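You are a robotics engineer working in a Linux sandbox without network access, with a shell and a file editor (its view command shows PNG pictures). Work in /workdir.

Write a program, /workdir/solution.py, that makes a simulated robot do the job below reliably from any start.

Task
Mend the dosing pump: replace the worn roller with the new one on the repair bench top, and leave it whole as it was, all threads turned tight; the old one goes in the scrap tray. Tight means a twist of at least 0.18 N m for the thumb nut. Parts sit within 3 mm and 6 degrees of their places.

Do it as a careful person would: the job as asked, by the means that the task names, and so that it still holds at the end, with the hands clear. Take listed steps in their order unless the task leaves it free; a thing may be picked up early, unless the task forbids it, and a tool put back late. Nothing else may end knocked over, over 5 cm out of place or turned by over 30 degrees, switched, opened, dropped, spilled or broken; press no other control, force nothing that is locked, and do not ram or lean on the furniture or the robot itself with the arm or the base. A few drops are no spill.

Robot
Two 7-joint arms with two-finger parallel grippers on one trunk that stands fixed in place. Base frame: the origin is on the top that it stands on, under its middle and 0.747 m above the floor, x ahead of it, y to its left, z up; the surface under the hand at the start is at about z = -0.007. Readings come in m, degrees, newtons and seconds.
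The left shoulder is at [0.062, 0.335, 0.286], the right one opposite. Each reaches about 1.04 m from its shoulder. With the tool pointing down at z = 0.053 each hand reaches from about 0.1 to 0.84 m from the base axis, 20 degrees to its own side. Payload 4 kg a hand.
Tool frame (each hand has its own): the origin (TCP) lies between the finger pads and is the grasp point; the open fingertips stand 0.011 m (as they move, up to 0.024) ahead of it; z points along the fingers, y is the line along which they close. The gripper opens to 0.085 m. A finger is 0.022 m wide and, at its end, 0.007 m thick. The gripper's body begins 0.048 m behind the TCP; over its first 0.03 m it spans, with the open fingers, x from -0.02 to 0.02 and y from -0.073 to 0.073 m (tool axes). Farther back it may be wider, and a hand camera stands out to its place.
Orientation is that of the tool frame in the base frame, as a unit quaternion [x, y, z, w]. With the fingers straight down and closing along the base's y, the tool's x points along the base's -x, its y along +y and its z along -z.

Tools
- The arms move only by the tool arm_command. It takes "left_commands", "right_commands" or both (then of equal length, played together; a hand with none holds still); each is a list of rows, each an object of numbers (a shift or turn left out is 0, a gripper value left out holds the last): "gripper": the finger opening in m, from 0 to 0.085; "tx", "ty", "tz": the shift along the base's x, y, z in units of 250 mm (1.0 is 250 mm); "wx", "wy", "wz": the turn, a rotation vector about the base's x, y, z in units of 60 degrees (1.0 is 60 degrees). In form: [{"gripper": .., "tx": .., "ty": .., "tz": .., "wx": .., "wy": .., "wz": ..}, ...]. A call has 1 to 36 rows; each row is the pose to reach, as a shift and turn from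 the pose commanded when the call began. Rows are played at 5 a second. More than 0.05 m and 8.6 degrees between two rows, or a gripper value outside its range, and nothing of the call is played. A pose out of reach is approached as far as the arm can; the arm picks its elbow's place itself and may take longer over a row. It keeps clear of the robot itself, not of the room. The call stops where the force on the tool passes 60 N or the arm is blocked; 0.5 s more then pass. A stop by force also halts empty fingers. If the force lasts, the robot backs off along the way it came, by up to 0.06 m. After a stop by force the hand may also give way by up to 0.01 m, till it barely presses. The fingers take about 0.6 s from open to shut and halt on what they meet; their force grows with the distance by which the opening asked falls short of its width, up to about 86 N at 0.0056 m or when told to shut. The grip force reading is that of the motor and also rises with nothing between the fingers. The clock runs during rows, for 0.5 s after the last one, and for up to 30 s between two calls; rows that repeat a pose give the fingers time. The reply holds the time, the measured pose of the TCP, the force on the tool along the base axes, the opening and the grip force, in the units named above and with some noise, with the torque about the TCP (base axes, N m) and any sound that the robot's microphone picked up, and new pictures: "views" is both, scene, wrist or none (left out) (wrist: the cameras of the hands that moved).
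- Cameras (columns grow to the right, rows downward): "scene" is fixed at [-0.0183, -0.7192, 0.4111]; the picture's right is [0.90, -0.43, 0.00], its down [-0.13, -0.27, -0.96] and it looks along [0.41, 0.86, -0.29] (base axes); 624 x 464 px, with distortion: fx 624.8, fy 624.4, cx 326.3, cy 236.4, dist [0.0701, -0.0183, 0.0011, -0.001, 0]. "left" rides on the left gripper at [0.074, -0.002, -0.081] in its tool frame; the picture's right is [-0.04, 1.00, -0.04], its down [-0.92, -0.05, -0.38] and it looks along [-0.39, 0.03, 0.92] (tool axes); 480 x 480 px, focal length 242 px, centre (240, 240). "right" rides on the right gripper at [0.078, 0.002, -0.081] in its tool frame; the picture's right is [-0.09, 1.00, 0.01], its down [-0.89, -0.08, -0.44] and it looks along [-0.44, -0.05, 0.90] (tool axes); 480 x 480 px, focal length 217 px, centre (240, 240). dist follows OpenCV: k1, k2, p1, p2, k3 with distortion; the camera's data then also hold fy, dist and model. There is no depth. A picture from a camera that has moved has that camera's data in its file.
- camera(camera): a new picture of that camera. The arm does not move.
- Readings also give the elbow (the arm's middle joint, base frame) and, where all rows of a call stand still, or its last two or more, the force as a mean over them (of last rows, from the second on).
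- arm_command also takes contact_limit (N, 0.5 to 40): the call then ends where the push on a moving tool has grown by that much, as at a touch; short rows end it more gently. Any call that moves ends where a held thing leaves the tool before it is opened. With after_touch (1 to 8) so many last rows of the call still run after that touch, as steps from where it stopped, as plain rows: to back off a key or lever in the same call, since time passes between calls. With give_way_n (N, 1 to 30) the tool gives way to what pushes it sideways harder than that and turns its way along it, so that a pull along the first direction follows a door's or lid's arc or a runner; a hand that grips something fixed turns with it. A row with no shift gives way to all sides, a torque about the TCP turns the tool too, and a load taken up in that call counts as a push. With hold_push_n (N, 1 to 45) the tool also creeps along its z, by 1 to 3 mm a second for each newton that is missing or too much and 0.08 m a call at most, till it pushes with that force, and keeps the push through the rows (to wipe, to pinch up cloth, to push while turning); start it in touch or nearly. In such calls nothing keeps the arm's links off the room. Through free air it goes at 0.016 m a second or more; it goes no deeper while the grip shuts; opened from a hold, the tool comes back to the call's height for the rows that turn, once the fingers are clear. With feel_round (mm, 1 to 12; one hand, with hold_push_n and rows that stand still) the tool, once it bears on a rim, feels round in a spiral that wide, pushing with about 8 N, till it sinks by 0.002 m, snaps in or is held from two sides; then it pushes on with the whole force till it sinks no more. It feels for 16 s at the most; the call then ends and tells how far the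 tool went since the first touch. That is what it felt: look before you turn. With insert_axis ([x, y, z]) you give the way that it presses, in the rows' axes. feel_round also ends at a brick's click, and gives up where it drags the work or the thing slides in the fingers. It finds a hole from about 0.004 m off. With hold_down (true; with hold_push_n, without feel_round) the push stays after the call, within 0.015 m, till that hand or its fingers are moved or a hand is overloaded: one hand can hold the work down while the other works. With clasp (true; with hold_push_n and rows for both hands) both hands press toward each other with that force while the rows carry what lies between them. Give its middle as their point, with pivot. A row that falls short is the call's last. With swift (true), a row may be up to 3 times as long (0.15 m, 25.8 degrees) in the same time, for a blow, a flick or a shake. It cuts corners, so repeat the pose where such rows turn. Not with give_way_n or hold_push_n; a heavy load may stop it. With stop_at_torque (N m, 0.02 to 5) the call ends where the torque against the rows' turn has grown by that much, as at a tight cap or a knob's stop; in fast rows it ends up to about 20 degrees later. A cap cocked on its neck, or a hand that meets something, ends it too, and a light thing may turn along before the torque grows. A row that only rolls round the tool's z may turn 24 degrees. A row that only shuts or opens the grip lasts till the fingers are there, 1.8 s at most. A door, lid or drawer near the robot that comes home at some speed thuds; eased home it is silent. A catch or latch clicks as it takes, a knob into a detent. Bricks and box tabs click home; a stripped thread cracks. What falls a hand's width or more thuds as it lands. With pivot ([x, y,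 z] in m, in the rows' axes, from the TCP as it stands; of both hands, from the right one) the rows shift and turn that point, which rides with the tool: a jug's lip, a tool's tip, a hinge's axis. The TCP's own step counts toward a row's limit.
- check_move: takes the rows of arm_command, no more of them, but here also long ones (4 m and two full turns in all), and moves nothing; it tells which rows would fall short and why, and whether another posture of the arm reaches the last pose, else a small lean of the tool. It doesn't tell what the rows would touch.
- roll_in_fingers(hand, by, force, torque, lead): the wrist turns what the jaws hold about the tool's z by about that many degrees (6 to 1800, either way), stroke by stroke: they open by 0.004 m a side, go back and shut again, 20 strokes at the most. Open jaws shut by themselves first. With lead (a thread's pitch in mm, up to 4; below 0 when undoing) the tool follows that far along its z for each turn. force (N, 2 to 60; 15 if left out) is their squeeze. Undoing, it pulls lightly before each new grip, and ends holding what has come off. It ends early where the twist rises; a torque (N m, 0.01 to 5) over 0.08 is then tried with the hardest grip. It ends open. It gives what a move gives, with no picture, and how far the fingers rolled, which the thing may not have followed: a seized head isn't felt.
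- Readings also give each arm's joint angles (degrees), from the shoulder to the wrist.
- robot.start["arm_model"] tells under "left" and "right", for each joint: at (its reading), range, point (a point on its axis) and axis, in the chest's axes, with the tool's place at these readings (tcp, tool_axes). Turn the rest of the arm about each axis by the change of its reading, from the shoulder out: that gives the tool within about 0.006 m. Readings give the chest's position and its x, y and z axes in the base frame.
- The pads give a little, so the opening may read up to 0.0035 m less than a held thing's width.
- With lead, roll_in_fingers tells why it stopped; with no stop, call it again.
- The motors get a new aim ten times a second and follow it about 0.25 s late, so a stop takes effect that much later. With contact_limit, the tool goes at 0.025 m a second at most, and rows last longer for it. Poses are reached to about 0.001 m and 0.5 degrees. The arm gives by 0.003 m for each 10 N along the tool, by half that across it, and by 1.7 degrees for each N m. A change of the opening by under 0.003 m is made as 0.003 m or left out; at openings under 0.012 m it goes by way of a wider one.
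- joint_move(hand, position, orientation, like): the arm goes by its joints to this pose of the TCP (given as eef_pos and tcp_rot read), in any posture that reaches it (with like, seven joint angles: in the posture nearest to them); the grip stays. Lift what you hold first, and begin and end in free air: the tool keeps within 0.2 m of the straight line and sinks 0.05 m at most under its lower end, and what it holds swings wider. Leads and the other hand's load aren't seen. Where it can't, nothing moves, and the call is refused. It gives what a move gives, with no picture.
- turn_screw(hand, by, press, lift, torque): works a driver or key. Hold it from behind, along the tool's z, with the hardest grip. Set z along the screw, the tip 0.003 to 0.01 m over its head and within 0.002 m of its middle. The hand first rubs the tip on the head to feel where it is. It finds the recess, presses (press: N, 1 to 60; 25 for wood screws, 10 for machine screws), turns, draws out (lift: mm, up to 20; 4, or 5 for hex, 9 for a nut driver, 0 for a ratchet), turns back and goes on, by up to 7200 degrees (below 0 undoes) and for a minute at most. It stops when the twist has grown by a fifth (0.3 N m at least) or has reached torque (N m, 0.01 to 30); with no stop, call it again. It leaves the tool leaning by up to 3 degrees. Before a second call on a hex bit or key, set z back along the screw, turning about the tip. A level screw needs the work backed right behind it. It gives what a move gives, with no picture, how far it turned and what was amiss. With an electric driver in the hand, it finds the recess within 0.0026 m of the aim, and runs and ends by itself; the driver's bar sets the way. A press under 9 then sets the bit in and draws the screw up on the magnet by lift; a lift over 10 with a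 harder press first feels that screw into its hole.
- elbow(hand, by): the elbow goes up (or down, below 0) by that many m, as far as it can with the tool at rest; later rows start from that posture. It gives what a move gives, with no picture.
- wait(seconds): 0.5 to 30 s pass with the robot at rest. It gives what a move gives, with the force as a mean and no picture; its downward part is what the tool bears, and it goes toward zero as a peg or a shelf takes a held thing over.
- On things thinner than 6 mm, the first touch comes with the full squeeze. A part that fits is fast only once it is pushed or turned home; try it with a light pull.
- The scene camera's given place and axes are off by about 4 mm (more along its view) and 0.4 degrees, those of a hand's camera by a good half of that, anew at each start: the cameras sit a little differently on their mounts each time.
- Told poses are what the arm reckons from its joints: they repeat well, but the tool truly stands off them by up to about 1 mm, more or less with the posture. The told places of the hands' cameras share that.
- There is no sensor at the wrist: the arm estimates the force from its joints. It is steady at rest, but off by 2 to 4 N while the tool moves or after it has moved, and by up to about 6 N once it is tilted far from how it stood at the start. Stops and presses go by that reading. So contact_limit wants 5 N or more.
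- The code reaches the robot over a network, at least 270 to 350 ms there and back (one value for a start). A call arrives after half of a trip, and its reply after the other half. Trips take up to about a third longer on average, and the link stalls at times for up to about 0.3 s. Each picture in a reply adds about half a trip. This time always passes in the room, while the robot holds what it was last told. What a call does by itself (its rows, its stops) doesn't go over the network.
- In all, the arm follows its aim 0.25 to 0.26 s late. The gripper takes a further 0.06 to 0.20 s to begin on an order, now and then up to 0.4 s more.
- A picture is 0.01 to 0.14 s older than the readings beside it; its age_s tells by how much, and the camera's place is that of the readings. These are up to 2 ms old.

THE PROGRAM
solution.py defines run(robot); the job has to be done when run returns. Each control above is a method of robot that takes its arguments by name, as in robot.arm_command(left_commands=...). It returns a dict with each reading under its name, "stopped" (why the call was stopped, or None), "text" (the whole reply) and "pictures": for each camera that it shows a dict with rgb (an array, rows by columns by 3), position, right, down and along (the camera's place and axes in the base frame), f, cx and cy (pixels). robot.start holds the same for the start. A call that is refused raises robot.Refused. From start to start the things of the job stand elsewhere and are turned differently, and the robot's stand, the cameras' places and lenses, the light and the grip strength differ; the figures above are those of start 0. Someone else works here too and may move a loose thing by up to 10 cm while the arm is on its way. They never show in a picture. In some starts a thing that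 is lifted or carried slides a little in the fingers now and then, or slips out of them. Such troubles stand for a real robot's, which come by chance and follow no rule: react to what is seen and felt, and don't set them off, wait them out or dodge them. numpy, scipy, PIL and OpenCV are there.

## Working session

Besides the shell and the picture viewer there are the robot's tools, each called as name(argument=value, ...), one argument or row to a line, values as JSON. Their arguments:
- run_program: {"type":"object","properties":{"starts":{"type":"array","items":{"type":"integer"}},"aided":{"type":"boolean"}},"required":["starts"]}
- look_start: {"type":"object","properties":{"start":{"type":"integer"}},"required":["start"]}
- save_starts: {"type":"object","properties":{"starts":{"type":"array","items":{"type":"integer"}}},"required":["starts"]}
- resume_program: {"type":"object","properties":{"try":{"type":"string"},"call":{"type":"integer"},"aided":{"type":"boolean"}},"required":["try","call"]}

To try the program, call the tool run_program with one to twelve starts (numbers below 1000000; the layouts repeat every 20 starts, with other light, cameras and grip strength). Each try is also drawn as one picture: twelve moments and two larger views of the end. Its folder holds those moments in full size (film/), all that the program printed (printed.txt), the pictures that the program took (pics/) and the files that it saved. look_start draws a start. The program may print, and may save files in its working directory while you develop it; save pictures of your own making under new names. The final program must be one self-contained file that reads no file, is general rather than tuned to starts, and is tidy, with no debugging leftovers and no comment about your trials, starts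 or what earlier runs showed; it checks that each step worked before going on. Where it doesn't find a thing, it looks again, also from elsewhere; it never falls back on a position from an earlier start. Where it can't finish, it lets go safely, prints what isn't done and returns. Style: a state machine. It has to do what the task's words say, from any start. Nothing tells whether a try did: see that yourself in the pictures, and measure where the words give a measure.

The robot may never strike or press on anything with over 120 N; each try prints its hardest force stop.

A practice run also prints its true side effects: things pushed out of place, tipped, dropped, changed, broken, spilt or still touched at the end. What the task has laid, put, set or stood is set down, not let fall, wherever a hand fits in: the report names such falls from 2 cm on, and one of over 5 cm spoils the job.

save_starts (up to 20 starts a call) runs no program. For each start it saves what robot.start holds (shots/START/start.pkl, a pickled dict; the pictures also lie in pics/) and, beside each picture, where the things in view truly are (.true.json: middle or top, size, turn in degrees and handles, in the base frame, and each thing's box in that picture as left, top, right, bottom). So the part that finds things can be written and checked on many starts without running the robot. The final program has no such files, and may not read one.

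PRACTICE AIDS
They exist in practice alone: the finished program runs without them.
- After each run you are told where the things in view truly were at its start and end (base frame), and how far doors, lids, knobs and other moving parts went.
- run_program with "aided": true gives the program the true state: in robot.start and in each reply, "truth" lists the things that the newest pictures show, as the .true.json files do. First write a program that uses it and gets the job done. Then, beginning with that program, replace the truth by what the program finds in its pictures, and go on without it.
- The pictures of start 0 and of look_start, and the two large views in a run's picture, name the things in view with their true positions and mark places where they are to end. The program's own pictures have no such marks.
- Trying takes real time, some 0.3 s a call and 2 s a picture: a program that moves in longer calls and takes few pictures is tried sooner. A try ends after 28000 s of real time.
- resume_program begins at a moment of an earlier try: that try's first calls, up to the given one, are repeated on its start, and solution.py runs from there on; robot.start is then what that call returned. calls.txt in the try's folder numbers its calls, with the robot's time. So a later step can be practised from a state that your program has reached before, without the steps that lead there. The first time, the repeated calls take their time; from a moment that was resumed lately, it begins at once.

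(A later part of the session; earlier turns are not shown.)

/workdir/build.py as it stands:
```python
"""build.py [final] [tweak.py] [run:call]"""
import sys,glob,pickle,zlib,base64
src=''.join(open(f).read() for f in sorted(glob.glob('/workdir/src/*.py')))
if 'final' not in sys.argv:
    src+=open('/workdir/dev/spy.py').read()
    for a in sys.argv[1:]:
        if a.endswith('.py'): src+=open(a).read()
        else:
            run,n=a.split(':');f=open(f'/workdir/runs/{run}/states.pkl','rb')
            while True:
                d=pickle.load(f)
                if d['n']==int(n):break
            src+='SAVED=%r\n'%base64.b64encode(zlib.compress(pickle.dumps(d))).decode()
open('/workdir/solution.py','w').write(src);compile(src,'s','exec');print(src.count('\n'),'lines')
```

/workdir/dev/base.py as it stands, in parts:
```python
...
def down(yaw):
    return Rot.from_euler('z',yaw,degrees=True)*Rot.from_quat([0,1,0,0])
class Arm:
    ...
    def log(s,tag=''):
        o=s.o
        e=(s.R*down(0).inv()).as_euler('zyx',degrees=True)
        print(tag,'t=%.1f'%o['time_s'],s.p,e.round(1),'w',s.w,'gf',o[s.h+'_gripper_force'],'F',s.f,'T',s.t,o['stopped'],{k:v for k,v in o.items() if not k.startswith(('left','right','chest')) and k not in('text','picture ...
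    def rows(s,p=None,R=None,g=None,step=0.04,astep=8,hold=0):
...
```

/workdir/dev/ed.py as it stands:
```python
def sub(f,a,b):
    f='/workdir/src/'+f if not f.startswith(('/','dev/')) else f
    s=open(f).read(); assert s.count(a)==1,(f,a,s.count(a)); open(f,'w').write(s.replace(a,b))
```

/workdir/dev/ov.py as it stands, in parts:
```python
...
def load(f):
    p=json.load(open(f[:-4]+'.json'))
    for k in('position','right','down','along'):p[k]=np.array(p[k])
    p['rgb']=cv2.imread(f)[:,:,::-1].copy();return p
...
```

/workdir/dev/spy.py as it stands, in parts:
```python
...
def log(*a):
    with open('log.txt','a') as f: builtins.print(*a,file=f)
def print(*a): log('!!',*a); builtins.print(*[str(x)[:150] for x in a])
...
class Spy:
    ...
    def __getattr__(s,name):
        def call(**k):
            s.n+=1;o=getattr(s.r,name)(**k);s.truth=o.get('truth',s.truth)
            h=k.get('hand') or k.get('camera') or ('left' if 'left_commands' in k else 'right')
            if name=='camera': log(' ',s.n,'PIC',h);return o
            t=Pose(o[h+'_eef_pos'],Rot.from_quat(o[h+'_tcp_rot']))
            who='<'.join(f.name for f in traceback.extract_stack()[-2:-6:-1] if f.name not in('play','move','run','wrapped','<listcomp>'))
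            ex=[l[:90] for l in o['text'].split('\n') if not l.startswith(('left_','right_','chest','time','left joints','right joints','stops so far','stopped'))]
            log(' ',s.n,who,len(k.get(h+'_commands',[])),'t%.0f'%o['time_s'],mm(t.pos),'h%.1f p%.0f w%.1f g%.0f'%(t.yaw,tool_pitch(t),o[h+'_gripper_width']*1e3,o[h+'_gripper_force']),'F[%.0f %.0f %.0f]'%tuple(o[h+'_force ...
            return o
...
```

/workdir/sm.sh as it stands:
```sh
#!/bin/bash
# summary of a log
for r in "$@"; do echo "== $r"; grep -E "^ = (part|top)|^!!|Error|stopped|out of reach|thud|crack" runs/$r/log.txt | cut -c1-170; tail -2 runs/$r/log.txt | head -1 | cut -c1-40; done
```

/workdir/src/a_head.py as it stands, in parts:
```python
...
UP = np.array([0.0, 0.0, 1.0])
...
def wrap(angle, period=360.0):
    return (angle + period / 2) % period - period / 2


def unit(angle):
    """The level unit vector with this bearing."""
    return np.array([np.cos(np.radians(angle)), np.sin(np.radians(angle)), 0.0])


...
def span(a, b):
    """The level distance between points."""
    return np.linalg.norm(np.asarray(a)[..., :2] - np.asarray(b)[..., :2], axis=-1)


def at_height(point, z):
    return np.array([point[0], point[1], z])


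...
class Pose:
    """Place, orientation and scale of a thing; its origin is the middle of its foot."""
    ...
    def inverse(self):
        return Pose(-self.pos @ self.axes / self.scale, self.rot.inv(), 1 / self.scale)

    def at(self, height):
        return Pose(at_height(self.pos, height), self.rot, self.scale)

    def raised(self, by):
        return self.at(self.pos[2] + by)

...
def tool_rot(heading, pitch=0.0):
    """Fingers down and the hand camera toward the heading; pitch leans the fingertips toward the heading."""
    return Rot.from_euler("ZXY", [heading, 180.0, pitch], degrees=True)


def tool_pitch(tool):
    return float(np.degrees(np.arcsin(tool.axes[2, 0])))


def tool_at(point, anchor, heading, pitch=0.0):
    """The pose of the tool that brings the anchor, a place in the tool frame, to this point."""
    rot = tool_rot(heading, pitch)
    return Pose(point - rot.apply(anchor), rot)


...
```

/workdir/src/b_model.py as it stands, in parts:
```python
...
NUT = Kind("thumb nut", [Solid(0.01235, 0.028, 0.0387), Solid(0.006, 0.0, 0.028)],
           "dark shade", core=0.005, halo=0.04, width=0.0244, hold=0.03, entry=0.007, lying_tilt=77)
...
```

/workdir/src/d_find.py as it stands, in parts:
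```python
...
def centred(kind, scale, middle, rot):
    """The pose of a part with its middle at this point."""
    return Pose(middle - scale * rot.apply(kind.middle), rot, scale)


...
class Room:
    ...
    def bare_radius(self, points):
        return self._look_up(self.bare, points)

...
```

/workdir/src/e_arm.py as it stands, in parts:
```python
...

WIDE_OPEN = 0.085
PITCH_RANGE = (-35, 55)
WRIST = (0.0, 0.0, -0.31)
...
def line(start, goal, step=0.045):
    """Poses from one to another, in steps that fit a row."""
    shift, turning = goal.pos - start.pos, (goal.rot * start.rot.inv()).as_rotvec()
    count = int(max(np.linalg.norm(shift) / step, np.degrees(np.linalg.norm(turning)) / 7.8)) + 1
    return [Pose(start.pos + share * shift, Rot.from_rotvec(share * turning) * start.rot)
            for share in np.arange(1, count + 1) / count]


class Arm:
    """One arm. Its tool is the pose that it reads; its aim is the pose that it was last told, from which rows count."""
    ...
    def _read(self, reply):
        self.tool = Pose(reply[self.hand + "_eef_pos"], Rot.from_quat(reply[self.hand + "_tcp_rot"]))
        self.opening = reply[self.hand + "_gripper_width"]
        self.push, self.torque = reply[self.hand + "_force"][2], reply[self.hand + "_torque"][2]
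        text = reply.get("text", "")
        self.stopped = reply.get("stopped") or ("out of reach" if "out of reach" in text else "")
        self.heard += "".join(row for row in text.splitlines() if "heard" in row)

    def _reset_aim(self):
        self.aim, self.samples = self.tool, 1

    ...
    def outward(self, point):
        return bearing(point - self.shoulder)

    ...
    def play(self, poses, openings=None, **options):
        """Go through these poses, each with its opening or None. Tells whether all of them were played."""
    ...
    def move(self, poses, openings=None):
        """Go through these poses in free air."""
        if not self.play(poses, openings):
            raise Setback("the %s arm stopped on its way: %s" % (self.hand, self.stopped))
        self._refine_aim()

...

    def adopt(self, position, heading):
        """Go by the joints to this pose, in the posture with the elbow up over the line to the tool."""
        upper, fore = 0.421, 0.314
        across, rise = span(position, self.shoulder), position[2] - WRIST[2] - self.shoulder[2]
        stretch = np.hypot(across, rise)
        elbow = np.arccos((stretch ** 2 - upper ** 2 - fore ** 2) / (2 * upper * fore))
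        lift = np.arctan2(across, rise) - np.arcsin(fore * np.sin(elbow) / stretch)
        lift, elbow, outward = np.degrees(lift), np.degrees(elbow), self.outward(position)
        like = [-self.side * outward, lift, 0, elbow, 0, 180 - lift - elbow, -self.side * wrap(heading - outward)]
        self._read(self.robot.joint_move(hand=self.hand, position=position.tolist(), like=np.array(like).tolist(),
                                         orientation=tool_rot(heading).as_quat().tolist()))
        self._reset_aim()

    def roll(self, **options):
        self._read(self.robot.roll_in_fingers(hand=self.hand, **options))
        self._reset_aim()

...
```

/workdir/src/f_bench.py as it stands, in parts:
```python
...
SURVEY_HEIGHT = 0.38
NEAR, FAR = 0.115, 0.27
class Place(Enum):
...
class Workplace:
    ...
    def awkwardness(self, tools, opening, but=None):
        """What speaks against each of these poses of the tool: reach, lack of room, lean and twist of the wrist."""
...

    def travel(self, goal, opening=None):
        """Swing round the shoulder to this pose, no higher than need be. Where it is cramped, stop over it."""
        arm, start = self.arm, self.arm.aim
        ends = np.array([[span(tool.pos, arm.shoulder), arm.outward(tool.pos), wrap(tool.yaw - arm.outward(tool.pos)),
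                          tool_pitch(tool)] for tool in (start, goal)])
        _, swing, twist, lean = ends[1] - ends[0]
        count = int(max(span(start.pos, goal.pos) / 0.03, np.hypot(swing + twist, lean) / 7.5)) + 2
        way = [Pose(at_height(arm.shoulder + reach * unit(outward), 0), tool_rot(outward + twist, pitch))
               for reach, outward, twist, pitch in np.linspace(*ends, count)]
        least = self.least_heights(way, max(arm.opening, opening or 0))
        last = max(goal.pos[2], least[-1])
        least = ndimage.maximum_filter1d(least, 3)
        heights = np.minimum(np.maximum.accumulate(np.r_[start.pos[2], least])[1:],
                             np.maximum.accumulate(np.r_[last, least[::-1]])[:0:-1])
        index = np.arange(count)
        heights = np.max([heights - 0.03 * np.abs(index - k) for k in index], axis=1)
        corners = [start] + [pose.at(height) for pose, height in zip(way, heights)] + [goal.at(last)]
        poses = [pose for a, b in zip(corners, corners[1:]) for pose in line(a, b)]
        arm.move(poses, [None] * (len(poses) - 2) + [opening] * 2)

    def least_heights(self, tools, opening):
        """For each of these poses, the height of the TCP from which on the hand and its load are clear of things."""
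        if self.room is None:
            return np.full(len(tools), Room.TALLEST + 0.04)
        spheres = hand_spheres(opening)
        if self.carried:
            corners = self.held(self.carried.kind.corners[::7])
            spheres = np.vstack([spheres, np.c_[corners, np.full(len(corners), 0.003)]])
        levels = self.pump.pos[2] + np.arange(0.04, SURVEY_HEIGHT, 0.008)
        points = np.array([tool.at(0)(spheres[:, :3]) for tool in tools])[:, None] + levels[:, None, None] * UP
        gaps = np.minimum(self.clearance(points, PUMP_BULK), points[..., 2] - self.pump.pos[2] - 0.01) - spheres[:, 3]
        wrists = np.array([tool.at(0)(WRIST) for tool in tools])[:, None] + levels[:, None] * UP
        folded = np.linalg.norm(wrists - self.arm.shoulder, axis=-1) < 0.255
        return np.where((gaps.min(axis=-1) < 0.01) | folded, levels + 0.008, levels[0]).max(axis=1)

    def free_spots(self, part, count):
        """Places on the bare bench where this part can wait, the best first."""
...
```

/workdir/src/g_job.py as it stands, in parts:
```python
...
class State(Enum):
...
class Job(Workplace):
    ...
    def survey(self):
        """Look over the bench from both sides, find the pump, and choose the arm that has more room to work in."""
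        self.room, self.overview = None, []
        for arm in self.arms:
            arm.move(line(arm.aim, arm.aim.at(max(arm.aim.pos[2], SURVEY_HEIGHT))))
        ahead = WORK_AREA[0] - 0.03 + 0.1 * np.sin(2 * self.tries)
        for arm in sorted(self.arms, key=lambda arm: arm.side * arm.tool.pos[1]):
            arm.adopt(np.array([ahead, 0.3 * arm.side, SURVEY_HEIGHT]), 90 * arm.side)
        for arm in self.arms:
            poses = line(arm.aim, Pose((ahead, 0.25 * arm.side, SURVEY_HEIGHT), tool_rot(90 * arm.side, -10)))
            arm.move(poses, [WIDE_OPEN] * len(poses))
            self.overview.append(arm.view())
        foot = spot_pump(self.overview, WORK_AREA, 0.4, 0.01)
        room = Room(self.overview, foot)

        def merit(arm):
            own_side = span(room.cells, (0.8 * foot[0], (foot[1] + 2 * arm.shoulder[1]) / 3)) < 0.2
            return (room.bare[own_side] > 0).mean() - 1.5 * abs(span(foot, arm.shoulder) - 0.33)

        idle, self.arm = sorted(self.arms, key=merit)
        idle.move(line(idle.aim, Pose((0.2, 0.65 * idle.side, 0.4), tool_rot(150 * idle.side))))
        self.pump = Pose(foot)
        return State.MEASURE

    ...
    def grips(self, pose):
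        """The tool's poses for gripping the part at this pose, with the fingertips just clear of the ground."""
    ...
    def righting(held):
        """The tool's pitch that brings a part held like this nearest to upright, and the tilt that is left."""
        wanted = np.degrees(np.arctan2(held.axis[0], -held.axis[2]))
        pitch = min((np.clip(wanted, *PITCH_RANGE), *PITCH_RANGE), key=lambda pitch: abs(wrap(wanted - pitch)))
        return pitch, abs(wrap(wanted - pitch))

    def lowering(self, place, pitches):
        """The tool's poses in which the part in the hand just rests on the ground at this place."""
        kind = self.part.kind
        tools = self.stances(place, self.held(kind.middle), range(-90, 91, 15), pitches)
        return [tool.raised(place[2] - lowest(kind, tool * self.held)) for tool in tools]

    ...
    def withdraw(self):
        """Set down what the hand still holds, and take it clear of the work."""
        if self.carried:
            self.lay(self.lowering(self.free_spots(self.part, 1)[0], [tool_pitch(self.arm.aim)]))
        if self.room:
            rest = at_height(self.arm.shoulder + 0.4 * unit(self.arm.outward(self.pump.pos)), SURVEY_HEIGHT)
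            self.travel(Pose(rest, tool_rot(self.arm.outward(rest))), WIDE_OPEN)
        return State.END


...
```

```bash
cd /workdir && ./sm.sh 014_start48 014_start54
```

```text
== 014_start48
 = top 115.4 | true [481.0 -2.0] y-9.0 t0 z[0.066, 0.116]
 = part roller True ASTRAY [592.5 -21.1 -5.1] y90.0 t0 ax-18 | true [593.0 -21.0] y143.0 t0 z[-0.005, 0.02]
 = part roller True BENCH [592.1 -21.4 -5.5] y90.0 t0 ax28 | true [593.0 -21.0] y143.0 t0 z[-0.005, 0.02]
!! FORCED DROP roller [474.9 -37.4 170.1] from pump 24
 = part roller False ASTRAY [474.8 -37.3 -5.4] y95.1 t0 ax-38 | true [460.0 2.0] y-9.0 t0 z[0.058, 0.082]
 = part roller True ASTRAY [493.8 -38.5 92.4] y90.0 t3 ax-47 | true [494.0 -38.0] y140.0 t0 z[0.094, 0.118]
 = part roller True ASTRAY [539.1 -190.1 -5.5] y147.5 t0 ax18 | true [540.0 -190.0] y-162.0 t0 z[-0.005, 0.02]
 = part roller True BENCH [539.0 -190.1 -5.4] y147.5 t0 ax26 | true [540.0 -190.0] y-162.0 t0 z[-0.005, 0.02]
!! FORCED DROP roller [474.5 -37.6 170.8] from pump 24
 = part roller True ASTRAY [442.8 -142.9 -4.9] y90.0 t0 ax-103 
 = part roller True BENCH [442.5 -143.1 -5.5] y90.0 t0 ax26 
  101 cut<travel 5 t227 [469.5 -65.5 171.2] h33.4 p0 w24.0 g0 F[1 1 -0] T0.17  heard: thud
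!! FORCED DROP roller [469.1 -65.7 170.7] from pump 53
 = part roller True ASTRAY [464.7 -129.1 4.8] y-165.4 t90 ax101 | true [463.0 -117.0] y12.0 t90 z[-0.005, 0.015]
 = part roller True ASTRAY [649.9 -149.5 -5.4] y107.5 t0 ax19 | true [650.0 -149.0] y-164.0 t180 z[-0.005, 0.02]
  128 travel<straddle 13 t291 [470.6 7.0 147.5] h-7.8 p-0 w84.8 g0 F[-0 2 0] T0.04  right hand out of reach, approached as far as the arm can: row 8 (row 8: joint 6, 7 at
!! GRIP_ON_PUMP: the right arm stopped on its way: out of reach
  131 travel<straddle 13 t297 [471.2 7.0 147.0] h-7.5 p0 w84.8 g0 F[1 2 1] T0.03  right hand out of reach, approached as far as the arm can: row 8 (row 8: joint 6, 7 at i
!! GRIP_ON_PUMP: the right arm stopped on its way: out of reach
  134 travel<straddle 13 t304 [470.7 6.9 147.4] h-7.9 p0 w84.8 g0 F[1 1 0] T0.06  right hand out of reach, approached as far as the arm can: row 8 (row 8: joint 6, 7 at i
!! GRIP_ON_PUMP: the right arm stopped on its way: out of reach
  137 travel<straddle 13 t310 [471.7 6.8 147.6] h-7.6 p0 w84.8 g0 F[2 0 0] T-0.10  right hand out of reach, approached as far as the arm can: row 8 (row 8: joint 6, 7 at 
!! GRIP_ON_PUMP: the right arm stopped on its way: out of reach
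  140 travel<straddle 13 t316 [471.1 6.9 147.3] h-7.9 p0 w84.8 g0 F[0 1 0] T0.01  right hand out of reach, approached as far as the arm can: row 8 (row 8: joint 6, 7 at i
!! GRIP_ON_PUMP: the right arm stopped on its way: out of reach
!! GIVE UP thumb nut
!! Not done: the thumb nut is not upright on the bench; the thumb nut is not upright on the bench; the cover is not upright on the bench; the shaft cap is not upright on 
  141 travel<withdraw 14 t320 [379.4 -90
== 014_start54
 = top 133.9 | true [498.0 -20.0] y-168.0 t0 z[0.077, 0.135]
 = part roller True ASTRAY [370.7 -38.6 -1.7] y90.0 t0 ax-97 | true [371.0 -39.0] y173.0 t0 z[-0.002, 0.026]
 = part roller True BENCH [370.7 -38.6 -2.2] y90.0 t0 ax-53 | true [371.0 -39.0] y173.0 t0 z[-0.002, 0.026]
!! FORCED DROP roller [420.9 -18.9 190.1] from pump 74
 = part roller True ASTRAY [205.7 -17.2 -1.4] y90.0 t0 ax-91 | true [206.0 -18.0] y-175.0 t0 z[-0.002, 0.026]
 = part roller True BENCH [206.0 -16.9 -2.0] y90.0 t0 ax-86 | true [206.0 -18.0] y-175.0 t0 z[-0.002, 0.026]
!! FORCED DROP roller [488.9 19.7 190.2] from pump 27
 = part roller False ASTRAY [488.8 19.8 -2.0] y121.1 t0 ax-75 | true [521.0 -16.0] y-168.0 t0 z[0.068, 0.096]
 = part roller False ASTRAY [488.8 19.8 -2.0] y121.1 t0 ax-75 | true [521.0 -16.0] y-168.0 t0 z[0.068, 0.096]
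 = part roller False ASTRAY [488.8 19.8 -2.0] y121.1 t0 ax-75 | true [521.0 -16.0] y-168.0 t0 z[0.068, 0.096]
 = part roller False ASTRAY [488.8 19.8 -2.0] y121.1 t0 ax-75 | true [521.0 -16.0] y-168.0 t0 z[0.068, 0.096]
 = part roller True ASTRAY [471.2 12.5 109.5] y90.0 t1 ax-36 | true [472.0 13.0] y-143.0 t0 z[0.109, 0.137]
 = part roller True ASTRAY [529.3 180.3 -2.1] y109.9 t0 ax-4 | true [531.0 180.0] y-123.0 t0 z[-0.002, 0.026]
 = part roller True BENCH [529.4 180.1 -2.1] y109.9 t0 ax-51 | true [531.0 180.0] y-123.0 t0 z[-0.002, 0.026]
!! FORCED DROP roller [488.8 19.5 190.0] from pump 27
 = part roller False ASTRAY [488.7 19.6 -2.0] y91.8 t0 ax-18 | true [474.0 -26.0] y-168.0 t0 z[0.068, 0.096]
 = part roller False ASTRAY [488.7 19.6 -2.0] y91.8 t0 ax-18 | true [474.0 -26.0] y-168.0 t0 z[0.068, 0.096]
 = part roller False ASTRAY [488.7 19.6 -2.0] y91.8 t0 ax-18 | true [474.0 -26.0] y-168.0 t0 z[0.068, 0.096]
 = part roller False ASTRAY [488.7 19.6 -2.0] y91.8 t0 ax-18 | true [474.0 -26.0] y-168.0 t0 z[0.068, 0.096]
 = part roller True ASTRAY [473.1 30.6 110.1] y90.0 t0 ax-159 | true [474.0 30.0] y-142.0 t0 z[0.109, 0.137]
 = part roller True ASTRAY [530.3 179.9 -2.1] y108.2 t0 ax-13 | true [531.0 180.0] y-123.0 t0 z[-0.002, 0.026]
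 = part thumb nut True ASTRAY [290.0 -99.7 -2.1] y-104.0 t0 ax-64 | true [290.0 -100.0] y4.0 t0 z[-0.002, 0.043]
 = part thumb nut True BENCH [290.0 -99.7 -2.1] y-104.0 t0 ax-63 | true [290.0 -100.0] y4.0 t0 z[-0.002, 0.043]
!! FORCED DROP thumb nut [396.3 -98.7 143.9] from pump 134
 = part thumb nut True ASTRAY [353.0 -104.5 6.8] y140.0 t76 ax10 | true [374.0 -101.0] y57.0 t79 z[-0.01, 0.029]
!! SET_DOWN: the thumb nut takes another grip to be stood up
 = part thumb nut True ASTRAY [446.1 266.6 5.0] y79.9 t77 ax-10 | true [467.0 263.0] y37.0 t79 z[-0.01, 0.029]
 = part thumb nut True ASTRAY [649.2 240.4 -2.1] y80.8 t0 ax2 | true [650.0 241.0] y2.0 t0 z[-0.002, 0.043]
 = part thumb nut True BENCH [649.3 240.3 -2.0] y80.8 t0 ax49 | true [650.0 241.0] y2.0 t0 z[-0.002, 0.043]
!! FORCED DROP thumb nut [601.4 74.2 146.2] from pump 135
  279 travel<look 16 t670 [592.6 60.9 146.1] h-11.4 p2 w38.8 g0 F[0 -0 -1] T-0.07  left hand out of reach, approached as far as the arm can: row 4 (row 4: joint 1 at its 
!! SEEK: the left arm stopped on its way: out of reach
  280 travel<look 14 t671 [586.9 55.3 145.1] h-3.8 p3 w38.8 g0 F[-0 0 -0] T-0.03  left hand out of reach, approached as far as the arm can: row 3 (row 3: joint 1 at its e
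!! SEEK: the left arm stopped on its way: out of reach
  281 travel<look 13 t672 [587.5 57.0 145.8] h-3.8 p3 w38.8 g0 F[-2 -0 -0] T-0.05  left hand out of reach, approached as far as the arm can: row 2 (row 2: joint 1 at its 
!! SEEK: the left arm stopped on its way: out of reach
  282 travel<look 13 t674 [589.0 58.2 145.9] h-3.3 p3 w38.8 g0 F[-1 -1 -1] T-0.07  left hand out of reach, approached as far as the arm can: row 2 (row 2: joint 1 at its 
!! SEEK: the left arm stopped on its way: out of reach
  283 travel<look 13 t675 [589.1 58.1 146.1] h-1.8 p3 w38.8 g0 F[0 -1 1] T-0.10  left hand out of reach, approached as far as the arm can: row 2 (row 2: joint 1 at its en
!! SEEK: the left arm stopped on its way: out of reach
!! GIVE UP thumb nut
!! Not done: the thumb nut is not upright on the bench; the thumb nut is not upright on the bench; the cover is not upright on the bench; the shaft cap is not upright on 
  284 travel<withdraw 14 t679 [375.3 86.
```

```bash
cd /workdir && python3 - <<'E'
import pickle,numpy as np
d=pickle.load(open('shots/0/start.pkl','rb'))
for h in ('left','right'): print(h,[(j['range'],) for j in d['arm_model'][h]['joints']] if 'joints' in d['arm_model'][h] else d['arm_model'][h].keys())
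print([k for k in d])
exec(open('dev/ed.py').read())
sub('dev/spy.py',"'T%.2f'%o[h+'_torque'][2],","'T%.2f'%o[h+'_torque'][2],'q'+','.join('%.0f'%q for q in o[h+'_joint angles']),")
E
cat > dev/tw.py <<'E'
def run(robot):
    spy=Spy(robot);arm=Arm(spy,'right')
    arm.move([arm.aim.raised(0.04)]);arm.move([arm.aim.raised(0.04)])
    def elbow(by=0.3):
        o=spy.elbow(hand='right',by=by);log(o['right_elbow'])
    elbow();elbow()
    p=arm.aim.pos;out=arm.outward(p)
    def go(t,pitch=0):
        try: arm.move(line(arm.aim,Pose(p,tool_rot(out+t,pitch))))
        except Setback as e: log(e)
    for t in (0,60,85,110,135,160): go(t)
    go(60);go(0);elbow()
    for t in (-60,-85,-110,-135,-160): go(t)
    elbow();go(-150);go(-60);go(0);elbow()
E
python3 build.py dev/tw.py; grep -E "^  (10[0-9]|11[0-9]|12[0-7]) [a-z]" runs/014_start48/log.txt | cut -c1-80
```

```text
left dict_keys(['at', 'range', 'point', 'axis', 'slides', 'tcp', 'tool_axes'])
right dict_keys(['at', 'range', 'point', 'axis', 'slides', 'tcp', 'tool_axes'])
['stopped', 'text', 'time_s', 'left_eef_pos', 'left_tcp_rot', 'left_force', 'left_torque', 'left_gripper_width', 'left_gripper_force', 'left_joint angles', 'left_elbow', 'right_eef_pos', 'right_tcp_rot', 'right_force', 'right_torque', 'right_gripper_width', 'right_gripper_force', 'right_joint angles', 'right_elbow', 'chest position', 'chest axes', 'pictures', 'arm_model']
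1515 lines
  100 pick_up 3 t225 [442.5 -142.9 52.4] h26.7 p-0 w18.4 g46 F[0 1 0] T0.03 
  101 cut<travel 5 t227 [469.5 -65.5 171.2] h33.4 p0 w24.0 g0 F[1 1 -0] T0.17  h
  102 grip<delivery<pick_up 1 t228 [469.1 -65.7 170.7] h33.4 p0 w30.4 g1 F[0 1 -
  103 travel<look 15 t233 [505.4 -149.2 302.7] h113.4 p10 w85.2 g0 F[1 2 1] T0.1
  105 travel<look 13 t237 [392.9 -115.8 302.5] h33.5 p10 w85.2 g0 F[1 1 1] T0.15
  107 travel<look 13 t241 [406.0 1.2 302.7] h-46.6 p10 w85.2 g0 F[1 -0 -1] T0.01
  109 travel<look 10 t246 [384.0 -103.1 97.8] h-11.7 p20 w85.2 g0 F[-1 1 0] T0.0
  111 travel<look 8 t250 [424.1 -140.2 119.6] h28.2 p-0 w85.2 g0 F[1 1 -0] T0.06
  113 travel<look 12 t253 [474.7 -201.0 97.0] h98.4 p20 w85.2 g0 F[0 1 1] T0.05 
  115 travel<straddle 27 t261 [466.0 -134.8 48.1] h-79.0 p-35 w32.5 g0 F[-0 1 2]
  116 feel<straddle<pick_up 2 t263 [465.9 -134.0 22.4] h-79.0 p-35 w32.5 g0 F[0 
  117 grip<squeeze<pick_up 1 t265 [465.7 -133.9 22.7] h-79.0 p-35 w18.9 g55 F[1 
  118 pick_up 3 t266 [465.6 -134.4 43.1] h-79.0 p-35 w18.9 g56 F[0 0 2] T0.27 
  119 travel<lay 20 t272 [632.5 -154.8 50.7] h17.4 p55 w18.9 g55 F[-2 0 -0] T0.0
  120 feel<touch<lay 2 t274 [632.0 -154.7 30.0] h17.6 p55 w18.9 g56 F[-0 1 -1] T
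  121 feel<touch<lay 16 t276 [632.1 -155.1 25.2] h17.6 p55 w18.9 g56 F[-2 2 1] T
  122 grip<let_go<lay 1 t277 [632.1 -155.0 25.1] h17.6 p55 w31.6 g0 F[-2 2 -0] T
  123 let_go<lay 3 t279 [632.8 -155.4 50.0] h17.4 p55 w31.6 g0 F[-0 1 0] T-0.12 
  124 travel<look 11 t284 [607.0 -163.1 129.6] h17.5 p0 w84.8 g0 F[0 1 1] T0.18 
  126 travel<look 9 t287 [442.9 -40.2 181.1] h37.6 p-0 w84.8 g0 F[0 1 1] T0.11 
```

resume_program(
  try="014_start48",
  call=126,
)

```text
start 48: the program ran to its end; ended at 330 s after 23 calls; force stops 0; side effects: none; picture: runs/015_start48/film.png
truly, at the start (base frame, m): roller middle [0.593, -0.021, 0.008], turned 143.0 degrees; roller middle [0.502, -0.004, 0.07], turned -9.0 degrees; roller middle [0.46, 0.002, 0.07], turned -9.0 degrees; rotor plate middle [0.478, -0.019, 0.09], turned -9.0 degrees; pump cover middle [0.481, -0.002, 0.091], turned -9.0 degrees; shaft cap middle [0.479, -0.013, 0.105], turned -9.0 degrees; thumb nut middle [0.489, 0.046, 0.09], turned -9.0 degrees; thumb nut middle [0.423, -0.034, 0.091], turned -125.0 degrees; thumb nut middle [0.526, -0.051, 0.091], turned 140.0 degrees; worn roller middle [0.475, -0.037, 0.07], turned -9.0 degrees; head scrap top [0.31, -0.15, -0.001], turned -37.0 degrees; leaflet middle [0.456, 0.218, 0.135], turned 9.0 degrees; pump body middle [0.479, -0.014, 0.051], turned -9.0 degrees; scrap tray middle [0.31, -0.15, 0.01], turned -37.0 degrees
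truly, at the end (base frame, m): roller middle [0.65, -0.149, 0.008], turned -164.0 degrees; roller middle [0.502, -0.004, 0.07], turned -9.0 degrees; roller middle [0.46, 0.002, 0.07], turned -9.0 degrees; rotor plate middle [0.478, -0.019, 0.09], turned -9.0 degrees; pump cover middle [0.481, -0.002, 0.091], turned -9.0 degrees; shaft cap middle [0.479, -0.013, 0.105], turned -9.0 degrees; thumb nut middle [0.489, 0.046, 0.09], turned -9.0 degrees; thumb nut middle [0.423, -0.034, 0.091], turned -125.0 degrees; thumb nut middle [0.526, -0.051, 0.091], turned 140.0 degrees; worn roller middle [0.475, -0.037, 0.07], turned -9.0 degrees; head scrap top [0.31, -0.15, -0.001], turned -37.0 degrees; pump body middle [0.479, -0.014, 0.051], turned -9.0 degrees; leaflet middle [0.456, 0.218, 0.135], turned 9.0 degrees; scrap tray middle [0.31, -0.15, 0.01], turned -37.0 degrees; leaflet middle [0.473, 0.625, 0.135], turned -163.0 degrees
```

```bash
cd /workdir && cut -c1-260 runs/015_start48/log.txt; python3 - <<'E'
import pickle,numpy as np
d=pickle.load(open('shots/0/start.pkl','rb'))
for h in ('left','right'): print(h,d['arm_model'][h]['range'])
E
```

```text
  1 <module> 1 t288 [443.3 -40.2 221.5] h37.6 p-0 w84.8 g0 F[1 1 1] T0.00 q71,36,57,88,150,-73,-152 
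  2 <module> 1 t289 [443.2 -40.8 261.5] h37.6 p-0 w84.8 g0 F[0 2 1] T0.08 q73,35,62,84,149,-80,-152 
  3 elbow<<module><_run_code 0 t292 [443.2 -41.0 261.0] h37.6 p-0 w84.8 g0 F[0 2 -1] T0.01 q48,26,17,83,172,-73,-173  right hand out of reach, approached as far as the arm can: row 1
[0.187, -0.1959, 0.6641]
  4 elbow<<module><_run_code 0 t294 [443.2 -40.8 260.8] h37.6 p-0 w84.8 g0 F[0 2 -1] T0.02 q48,26,18,83,172,-73,-173  right hand out of reach, approached as far as the arm can: row 1
[0.187, -0.1959, 0.6641]
  5 go 1 t295 [443.2 -40.8 260.8] h37.6 p-0 w84.8 g0 F[0 2 -1] T0.02 q48,26,18,83,172,-73,-173 
  6 go 8 t297 [443.0 -41.0 260.9] h97.7 p0 w84.8 g0 F[1 2 1] T0.06 q52,26,23,83,170,-73,-110 
  7 go 4 t299 [443.5 -40.7 261.1] h122.9 p0 w84.8 g0 F[1 2 1] T-0.08 q52,26,23,83,170,-73,-85 
  8 go 4 t301 [443.1 -40.5 261.4] h147.8 p-0 w84.8 g0 F[2 2 2] T0.13 q54,26,26,83,168,-74,-59 
  9 go 4 t303 [443.2 -40.2 261.1] h172.9 p0 w84.8 g0 F[2 0 -0] T0.14 q52,26,24,83,169,-73,-35 
  10 go 4 t304 [443.6 -40.8 261.1] h-162.3 p-0 w84.8 g0 F[0 2 -0] T0.20 q52,26,23,83,170,-73,-10 
  11 go 13 t308 [443.1 -40.5 261.5] h97.9 p0 w84.8 g0 F[1 2 1] T0.20 q66,30,48,83,157,-76,-99 
  12 go 8 t311 [443.1 -41.0 261.2] h37.4 p0 w84.8 g0 F[2 1 0] T0.11 q73,35,62,84,149,-80,-152 
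  13 elbow<<module><_run_code 0 t313 [443.1 -40.8 261.2] h37.7 p0 w84.8 g0 F[2 2 -1] T0.15 q48,26,17,83,172,-73,-172  right hand out of reach, approached as far as the arm can: row 1
[0.1871, -0.1979, 0.665]
  14 go 8 t316 [442.4 -41.1 261.1] h-14.3 p0 w84.8 g0 F[0 1 0] T-0.01 q75,69,117,84,110,-118,-175  right hand out of reach, approached as far as the arm can: row 8 (row 8: joint 6, 7 at its
the right arm stopped on its way: out of reach
  15 go 5 t317 [441.8 -42.3 260.1] h-14.7 p-0 w84.8 g0 F[1 3 0] T0.08 q75,69,117,84,110,-117,-175  right hand out of reach, approached as far as the arm can: row 1 (row 1: joint 6, 7 at its
the right arm stopped on its way: out of reach
  16 go 8 t318 [442.3 -42.8 260.1] h-14.7 p-0 w84.8 g0 F[1 2 0] T0.09 q75,69,117,84,110,-117,-175  right hand out of reach, approached as far as the arm can: row 1 (row 1: joint 6, 7 at its
the right arm stopped on its way: out of reach
  17 go 11 t320 [441.9 -44.4 260.1] h-15.2 p0 w84.8 g0 F[0 2 -0] T0.03 q75,69,118,85,110,-117,-175  right hand out of reach, approached as far as the arm can: row 1 (row 1: joint 6, 7 at its
the right arm stopped on its way: out of reach
  18 go 14 t321 [441.2 -44.9 259.1] h-15.7 p0 w84.8 g0 F[0 2 -0] T0.03 q75,69,118,86,110,-117,-176  right hand out of reach, approached as far as the arm can: row 1 (row 1: joint 6, 7 at its
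the right arm stopped on its way: out of reach
  19 elbow<<module><_run_code 0 t322 [441.3 -44.9 259.1] h-15.7 p0 w84.8 g0 F[0 2 0] T0.01 q75,69,118,86,110,-117,-176  right hand out of reach, approached as far as the arm can: row 1
[0.1739, 0.0489, 0.4298]
  20 go 13 t323 [440.9 -46.3 258.9] h-15.7 p0 w84.8 g0 F[0 2 0] T-0.03 q75,69,118,86,110,-117,-175  right hand out of reach, approached as far as the arm can: row 1 (row 1: joint 6, 7 at its
the right arm stopped on its way: out of reach
  21 go 1 t324 [440.9 -46.2 259.0] h-16.2 p0 w84.8 g0 F[1 2 1] T0.10 q75,69,118,86,110,-117,-176  right hand out of reach, approached as far as the arm can: row 1 (row 1: joint 6, 7 at its
the right arm stopped on its way: out of reach
  22 go 7 t326 [443.1 -41.6 261.2] h37.9 p0 w84.8 g0 F[-1 2 1] T0.09 q79,54,97,84,125,-99,-132 
  23 elbow<<module><_run_code 0 t330 [443.4 -41.5 261.3] h37.7 p0 w84.8 g0 F[1 0 -0] T0.00 q55,26,28,83,167,-73,-168  right hand out of reach, approached as far as the arm can: row 1
[0.1741, -0.1778, 0.661]
left [[-175.0, 175.0], [-126.0, 126.0], [-175.0, 175.0], [2.0, 145.0], [-175.0, 175.0], [-117.0, 117.0], [-175.0, 175.0]]
right [[-175.0, 175.0], [-126.0, 126.0], [-175.0, 175.0], [2.0, 145.0], [-175.0, 175.0], [-117.0, 117.0], [-175.0, 175.0]]
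```

```bash
cd /workdir && python3 - <<'E'
exec(open('dev/ed.py').read())
s=open('src/f_bench.py').read()
a,b=s.index('    def travel(self'),s.index('    def least_heights(')
s=s[:a]+'''    def rest_pose(self):
        outward = self.arm.outward(self.pump.pos)
        return Pose(at_height(self.arm.shoulder + 0.42 * unit(outward), SURVEY_HEIGHT), tool_rot(outward))

    def travel(self, goal, opening=None):
        """Go to this pose. An arm that winds itself up on the way is set straight up in the air and goes again."""
        arm = self.arm
        try:
            arm.move(*self.route(goal, opening))
            if not arm.wound_up():
                return
        except Setback:
            if arm.stopped != OUT_OF_REACH:
                raise
        arm.play(line(arm.aim, arm.aim.at(SURVEY_HEIGHT)))
        arm.adopt(self.rest_pose())
        arm.move(*self.route(goal, opening))

    def swing(self, start, goal):
        """Poses on an arc round the shoulder, without heights. A steep lean is made and undone with no twist."""
        arm = self.arm
        ends = [(wrap(tool.yaw - arm.outward(tool.pos)), tool_pitch(tool)) for tool in (start, goal)]
        leaving, arriving = ([end] + [(0, end[1]), (0, 0)] * (end[1] > 25) for end in ends)
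        knots = np.array(leaving + arriving[::-1])
        turned = np.r_[0, np.cumsum(np.linalg.norm(np.diff(knots, axis=0), axis=1) + 1e-6)]
        count = int(max(span(start.pos, goal.pos) / 0.03, turned[-1] / 7.5)) + 2
        twists, pitches = (np.interp(np.linspace(0, turned[-1], count), turned, angles) for angles in knots.T)
        reaches = np.linspace(span(start.pos, arm.shoulder), span(goal.pos, arm.shoulder), count)
        outwards = np.linspace(arm.outward(start.pos), arm.outward(goal.pos), count)
        return [Pose(arm.shoulder + reach * unit(outward), tool_rot(outward + twist, pitch))
                for reach, outward, twist, pitch in zip(reaches, outwards, twists, pitches)]

    def route(self, goal, opening):
        """Poses and openings on the way to this pose, no higher than need be. Where it is cramped they end over it."""
        start = self.arm.aim
        way = self.swing(start, goal)
        least = self.least_heights(way, max(self.arm.opening, opening or 0))
        last = max(goal.pos[2], least[-1])
        least = ndimage.maximum_filter1d(least, 3)
        heights = np.minimum(np.maximum.accumulate(np.r_[start.pos[2], least])[1:],
                             np.maximum.accumulate(np.r_[last, least[::-1]])[:0:-1])
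        index = np.arange(len(way))
        heights = np.max([heights - 0.03 * np.abs(index - k) for k in index], axis=1)
        corners = [start] + [pose.at(height) for pose, height in zip(way, heights)] + [goal.at(last)]
        poses = [pose for a, b in zip(corners, corners[1:]) for pose in line(a, b)]
        return poses, [None] * (len(poses) - 2) + [opening] * 2

'''+s[b:]
open('src/f_bench.py','w').write(s)
sub('e_arm.py','''("out of reach" if "out of reach" in text else "")''','''(OUT_OF_REACH if OUT_OF_REACH in text else "")''')
sub('e_arm.py','''WIDE_OPEN = 0.085
''','''OUT_OF_REACH = "out of reach"
WIDE_OPEN = 0.085
''')
sub('e_arm.py','''        self.opening = reply[self.hand + "_gripper_width"]
''','''        self.opening, self.joints = reply[self.hand + "_gripper_width"], reply[self.hand + "_joint angles"]
''')
s=open('src/e_arm.py').read()
a,b=s.index('    def adopt(self'),s.index('    def roll(')
s=s[:a]+'''    def wound_up(self):
        """Whether the upper arm or the forearm is rolled far over although the tool points down."""
        return abs(tool_pitch(self.tool)) < 2 and max(abs(self.joints[2]), abs(self.joints[4])) > 80

    def adopt(self, tool):
        """Go by the joints to this pose with the fingers down, in the posture with the elbow straight up."""
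        upper, fore = 0.421, 0.314
        across, rise = span(tool.pos, self.shoulder), tool(WRIST)[2] - self.shoulder[2]
        stretch = np.hypot(across, rise)
        elbow = np.arccos((stretch ** 2 - upper ** 2 - fore ** 2) / (2 * upper * fore))
        lift = np.arctan2(across, rise) - np.arcsin(fore * np.sin(elbow) / stretch)
        lift, elbow, outward = np.degrees(lift), np.degrees(elbow), self.outward(tool.pos)
        like = [-self.side * outward, lift, 0, elbow, 0, 180 - lift - elbow, -self.side * wrap(tool.yaw - outward)]
        self._read(self.robot.joint_move(hand=self.hand, position=tool.pos.tolist(), like=np.array(like).tolist(),
                                         orientation=tool.rot.as_quat().tolist()))
        self._reset_aim()

'''+s[b:]
open('src/e_arm.py','w').write(s)
sub('g_job.py','arm.adopt(np.array([ahead, 0.3 * arm.side, SURVEY_HEIGHT]), 90 * arm.side)','arm.adopt(Pose((ahead, 0.3 * arm.side, SURVEY_HEIGHT), tool_rot(90 * arm.side)))')
sub('g_job.py','''            rest = at_height(self.arm.shoulder + 0.4 * unit(self.arm.outward(self.pump.pos)), SURVEY_HEIGHT)
            self.travel(Pose(rest, tool_rot(self.arm.outward(rest))), WIDE_OPEN)
''','''            self.travel(self.rest_pose(), WIDE_OPEN)
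''')
E
cat > dev/tw.py <<'E'
def tweak(job,spy):
    job.steps=[(job.new,Place.BENCH)]
    def inspect():
        rng=np.random.default_rng(1);job.part=job.nuts[0];job.part.place=Place.ASTRAY;arm=job.arm
        for k in range(14):
            while True:
                p=job.pump.pos+rng.uniform(0.13,0.3)*unit(rng.uniform(0,360))
                if job.room.bare_radius(p[None])[0]>0.02: break
            pose=centred(NUT,job.pump.scale,p+0.012*UP,Rot.from_euler('ZY',[rng.uniform(0,360),77],degrees=True))
            job.part.pose=pose;tools=job.grips(pose);c=job.awkwardness(tools,0.04,job.part)+np.array([job.righting(t.inverse()*pose)[1]/8 for t in tools])
            t=tools[np.argmin(c)];job.held=t.inverse()*pose;pitch,left=job.righting(job.held)
            log('>> reach %.2f twist %.0f pitch %.0f cost %.1f then %.0f left %.0f'%(span(p,arm.shoulder),wrap(t.yaw-arm.outward(p)),tool_pitch(t),c.min(),pitch,left))
            try:
                job.travel(t.raised(0.03),0.04)
                tools=[x for s in job.free_spots(job.part,20) for x in job.lowering(s,[pitch])];c=job.awkwardness(tools,0.04);t=tools[np.argmin(c)]
                job.travel(t.raised(0.02));job.travel(tool_at(t.at(0.02).pos,(0.045,0,NEAR),arm.outward(t.pos)))
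            except Setback as e: log('!!',e)
        return State.WITHDRAW
    job.inspect=inspect
E
python3 build.py dev/tw.py
```

```text
1551 lines
```

run_program(
  starts=[59,51],
  aided=true,
)

```text
start 59: the program ran to its end; ended at 493 s after 175 calls; force stops 0; side effects: none; picture: runs/016_start59/film.png
truly, at the start (base frame, m): roller middle [0.791, -0.009, 0.004], turned 72.0 degrees; roller middle [0.531, -0.027, 0.067], turned -18.0 degrees; roller middle [0.49, -0.014, 0.067], turned -18.0 degrees; rotor plate middle [0.505, -0.038, 0.088], turned -18.0 degrees; pump cover middle [0.51, -0.021, 0.089], turned -18.0 degrees; shaft cap middle [0.507, -0.032, 0.103], turned -18.0 degrees; thumb nut middle [0.525, 0.027, 0.088], turned -18.0 degrees; thumb nut middle [0.446, -0.045, 0.088], turned -18.0 degrees; thumb nut middle [0.548, -0.078, 0.088], turned -18.0 degrees; worn roller middle [0.499, -0.056, 0.067], turned -18.0 degrees; head scrap top [0.291, -0.003, -0.005], turned 33.0 degrees; leaflet middle [0.472, 0.223, 0.119], turned -7.0 degrees; pump body middle [0.506, -0.034, 0.048], turned -18.0 degrees; scrap tray middle [0.291, -0.003, 0.006], turned 33.0 degrees
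truly, at the end (base frame, m): roller middle [0.791, -0.009, 0.004], turned 72.0 degrees; roller middle [0.531, -0.027, 0.067], turned -18.0 degrees; roller middle [0.49, -0.014, 0.067], turned -18.0 degrees; rotor plate middle [0.505, -0.038, 0.088], turned -18.0 degrees; pump cover middle [0.51, -0.021, 0.089], turned -18.0 degrees; shaft cap middle [0.507, -0.032, 0.103], turned -18.0 degrees; thumb nut middle [0.525, 0.027, 0.088], turned -18.0 degrees; thumb nut middle [0.446, -0.045, 0.088], turned -18.0 degrees; thumb nut middle [0.548, -0.078, 0.088], turned -18.0 degrees; worn roller middle [0.499, -0.056, 0.067], turned -18.0 degrees; head scrap top [0.291, -0.003, -0.005], turned 33.0 degrees; pump body middle [0.506, -0.034, 0.048], turned -18.0 degrees; scrap tray middle [0.291, -0.003, 0.006], turned 33.0 degrees; leaflet middle [0.472, 0.582, 0.119], turned 178.0 degrees; leaflet middle [0.472, 0.223, 0.119], turned -7.0 degrees
PICK_UP: the fingers met something beside the roller
The pump is mended and the worn roller is scrapped.

start 51: the program ran to its end; ended at 283 s after 83 calls; force stops 0; side effects: none; picture: runs/016_start51/film.png
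truly, at the start (base frame, m): roller middle [0.394, 0.055, 0.012], turned -15.0 degrees; roller middle [0.505, 0.081, 0.076], turned -172.0 degrees; roller middle [0.549, 0.086, 0.076], turned -172.0 degrees; rotor plate middle [0.525, 0.102, 0.097], turned -172.0 degrees; pump cover middle [0.527, 0.085, 0.098], turned -172.0 degrees; shaft cap middle [0.526, 0.096, 0.113], turned -172.0 degrees; thumb nut middle [0.534, 0.034, 0.098], turned 102.0 degrees; thumb nut middle [0.575, 0.134, 0.097], turned -172.0 degrees; thumb nut middle [0.468, 0.12, 0.097], turned -172.0 degrees; worn roller middle [0.522, 0.121, 0.076], turned -172.0 degrees; head scrap top [0.824, 0.059, 0.003], turned -156.0 degrees; leaflet middle [0.464, -0.196, 0.134], turned -165.0 degrees; pump body middle [0.525, 0.098, 0.057], turned -172.0 degrees
truly, at the end (base frame, m): roller middle [0.394, 0.055, 0.012], turned -15.0 degrees; roller middle [0.509, 0.081, 0.076], turned -171.0 degrees; roller middle [0.552, 0.089, 0.076], turned -171.0 degrees; rotor plate middle [0.528, 0.104, 0.097], turned -171.0 degrees; pump cover middle [0.531, 0.086, 0.098], turned -171.0 degrees; shaft cap middle [0.529, 0.098, 0.113], turned -171.0 degrees; thumb nut middle [0.539, 0.036, 0.098], turned 161.0 degrees; thumb nut middle [0.577, 0.137, 0.097], turned -171.0 degrees; thumb nut middle [0.47, 0.119, 0.097], turned -171.0 degrees; worn roller middle [0.524, 0.122, 0.076], turned -171.0 degrees; head scrap top [0.824, 0.059, 0.003], turned -156.0 degrees; pump body middle [0.528, 0.099, 0.057], turned -171.0 degrees; leaflet middle [0.464, -0.196, 0.134], turned -165.0 degrees; brass piston middle [0.376, -0.794, 0.022], turned 6.0 degrees
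The pump is mended and the worn roller is scrapped.
```

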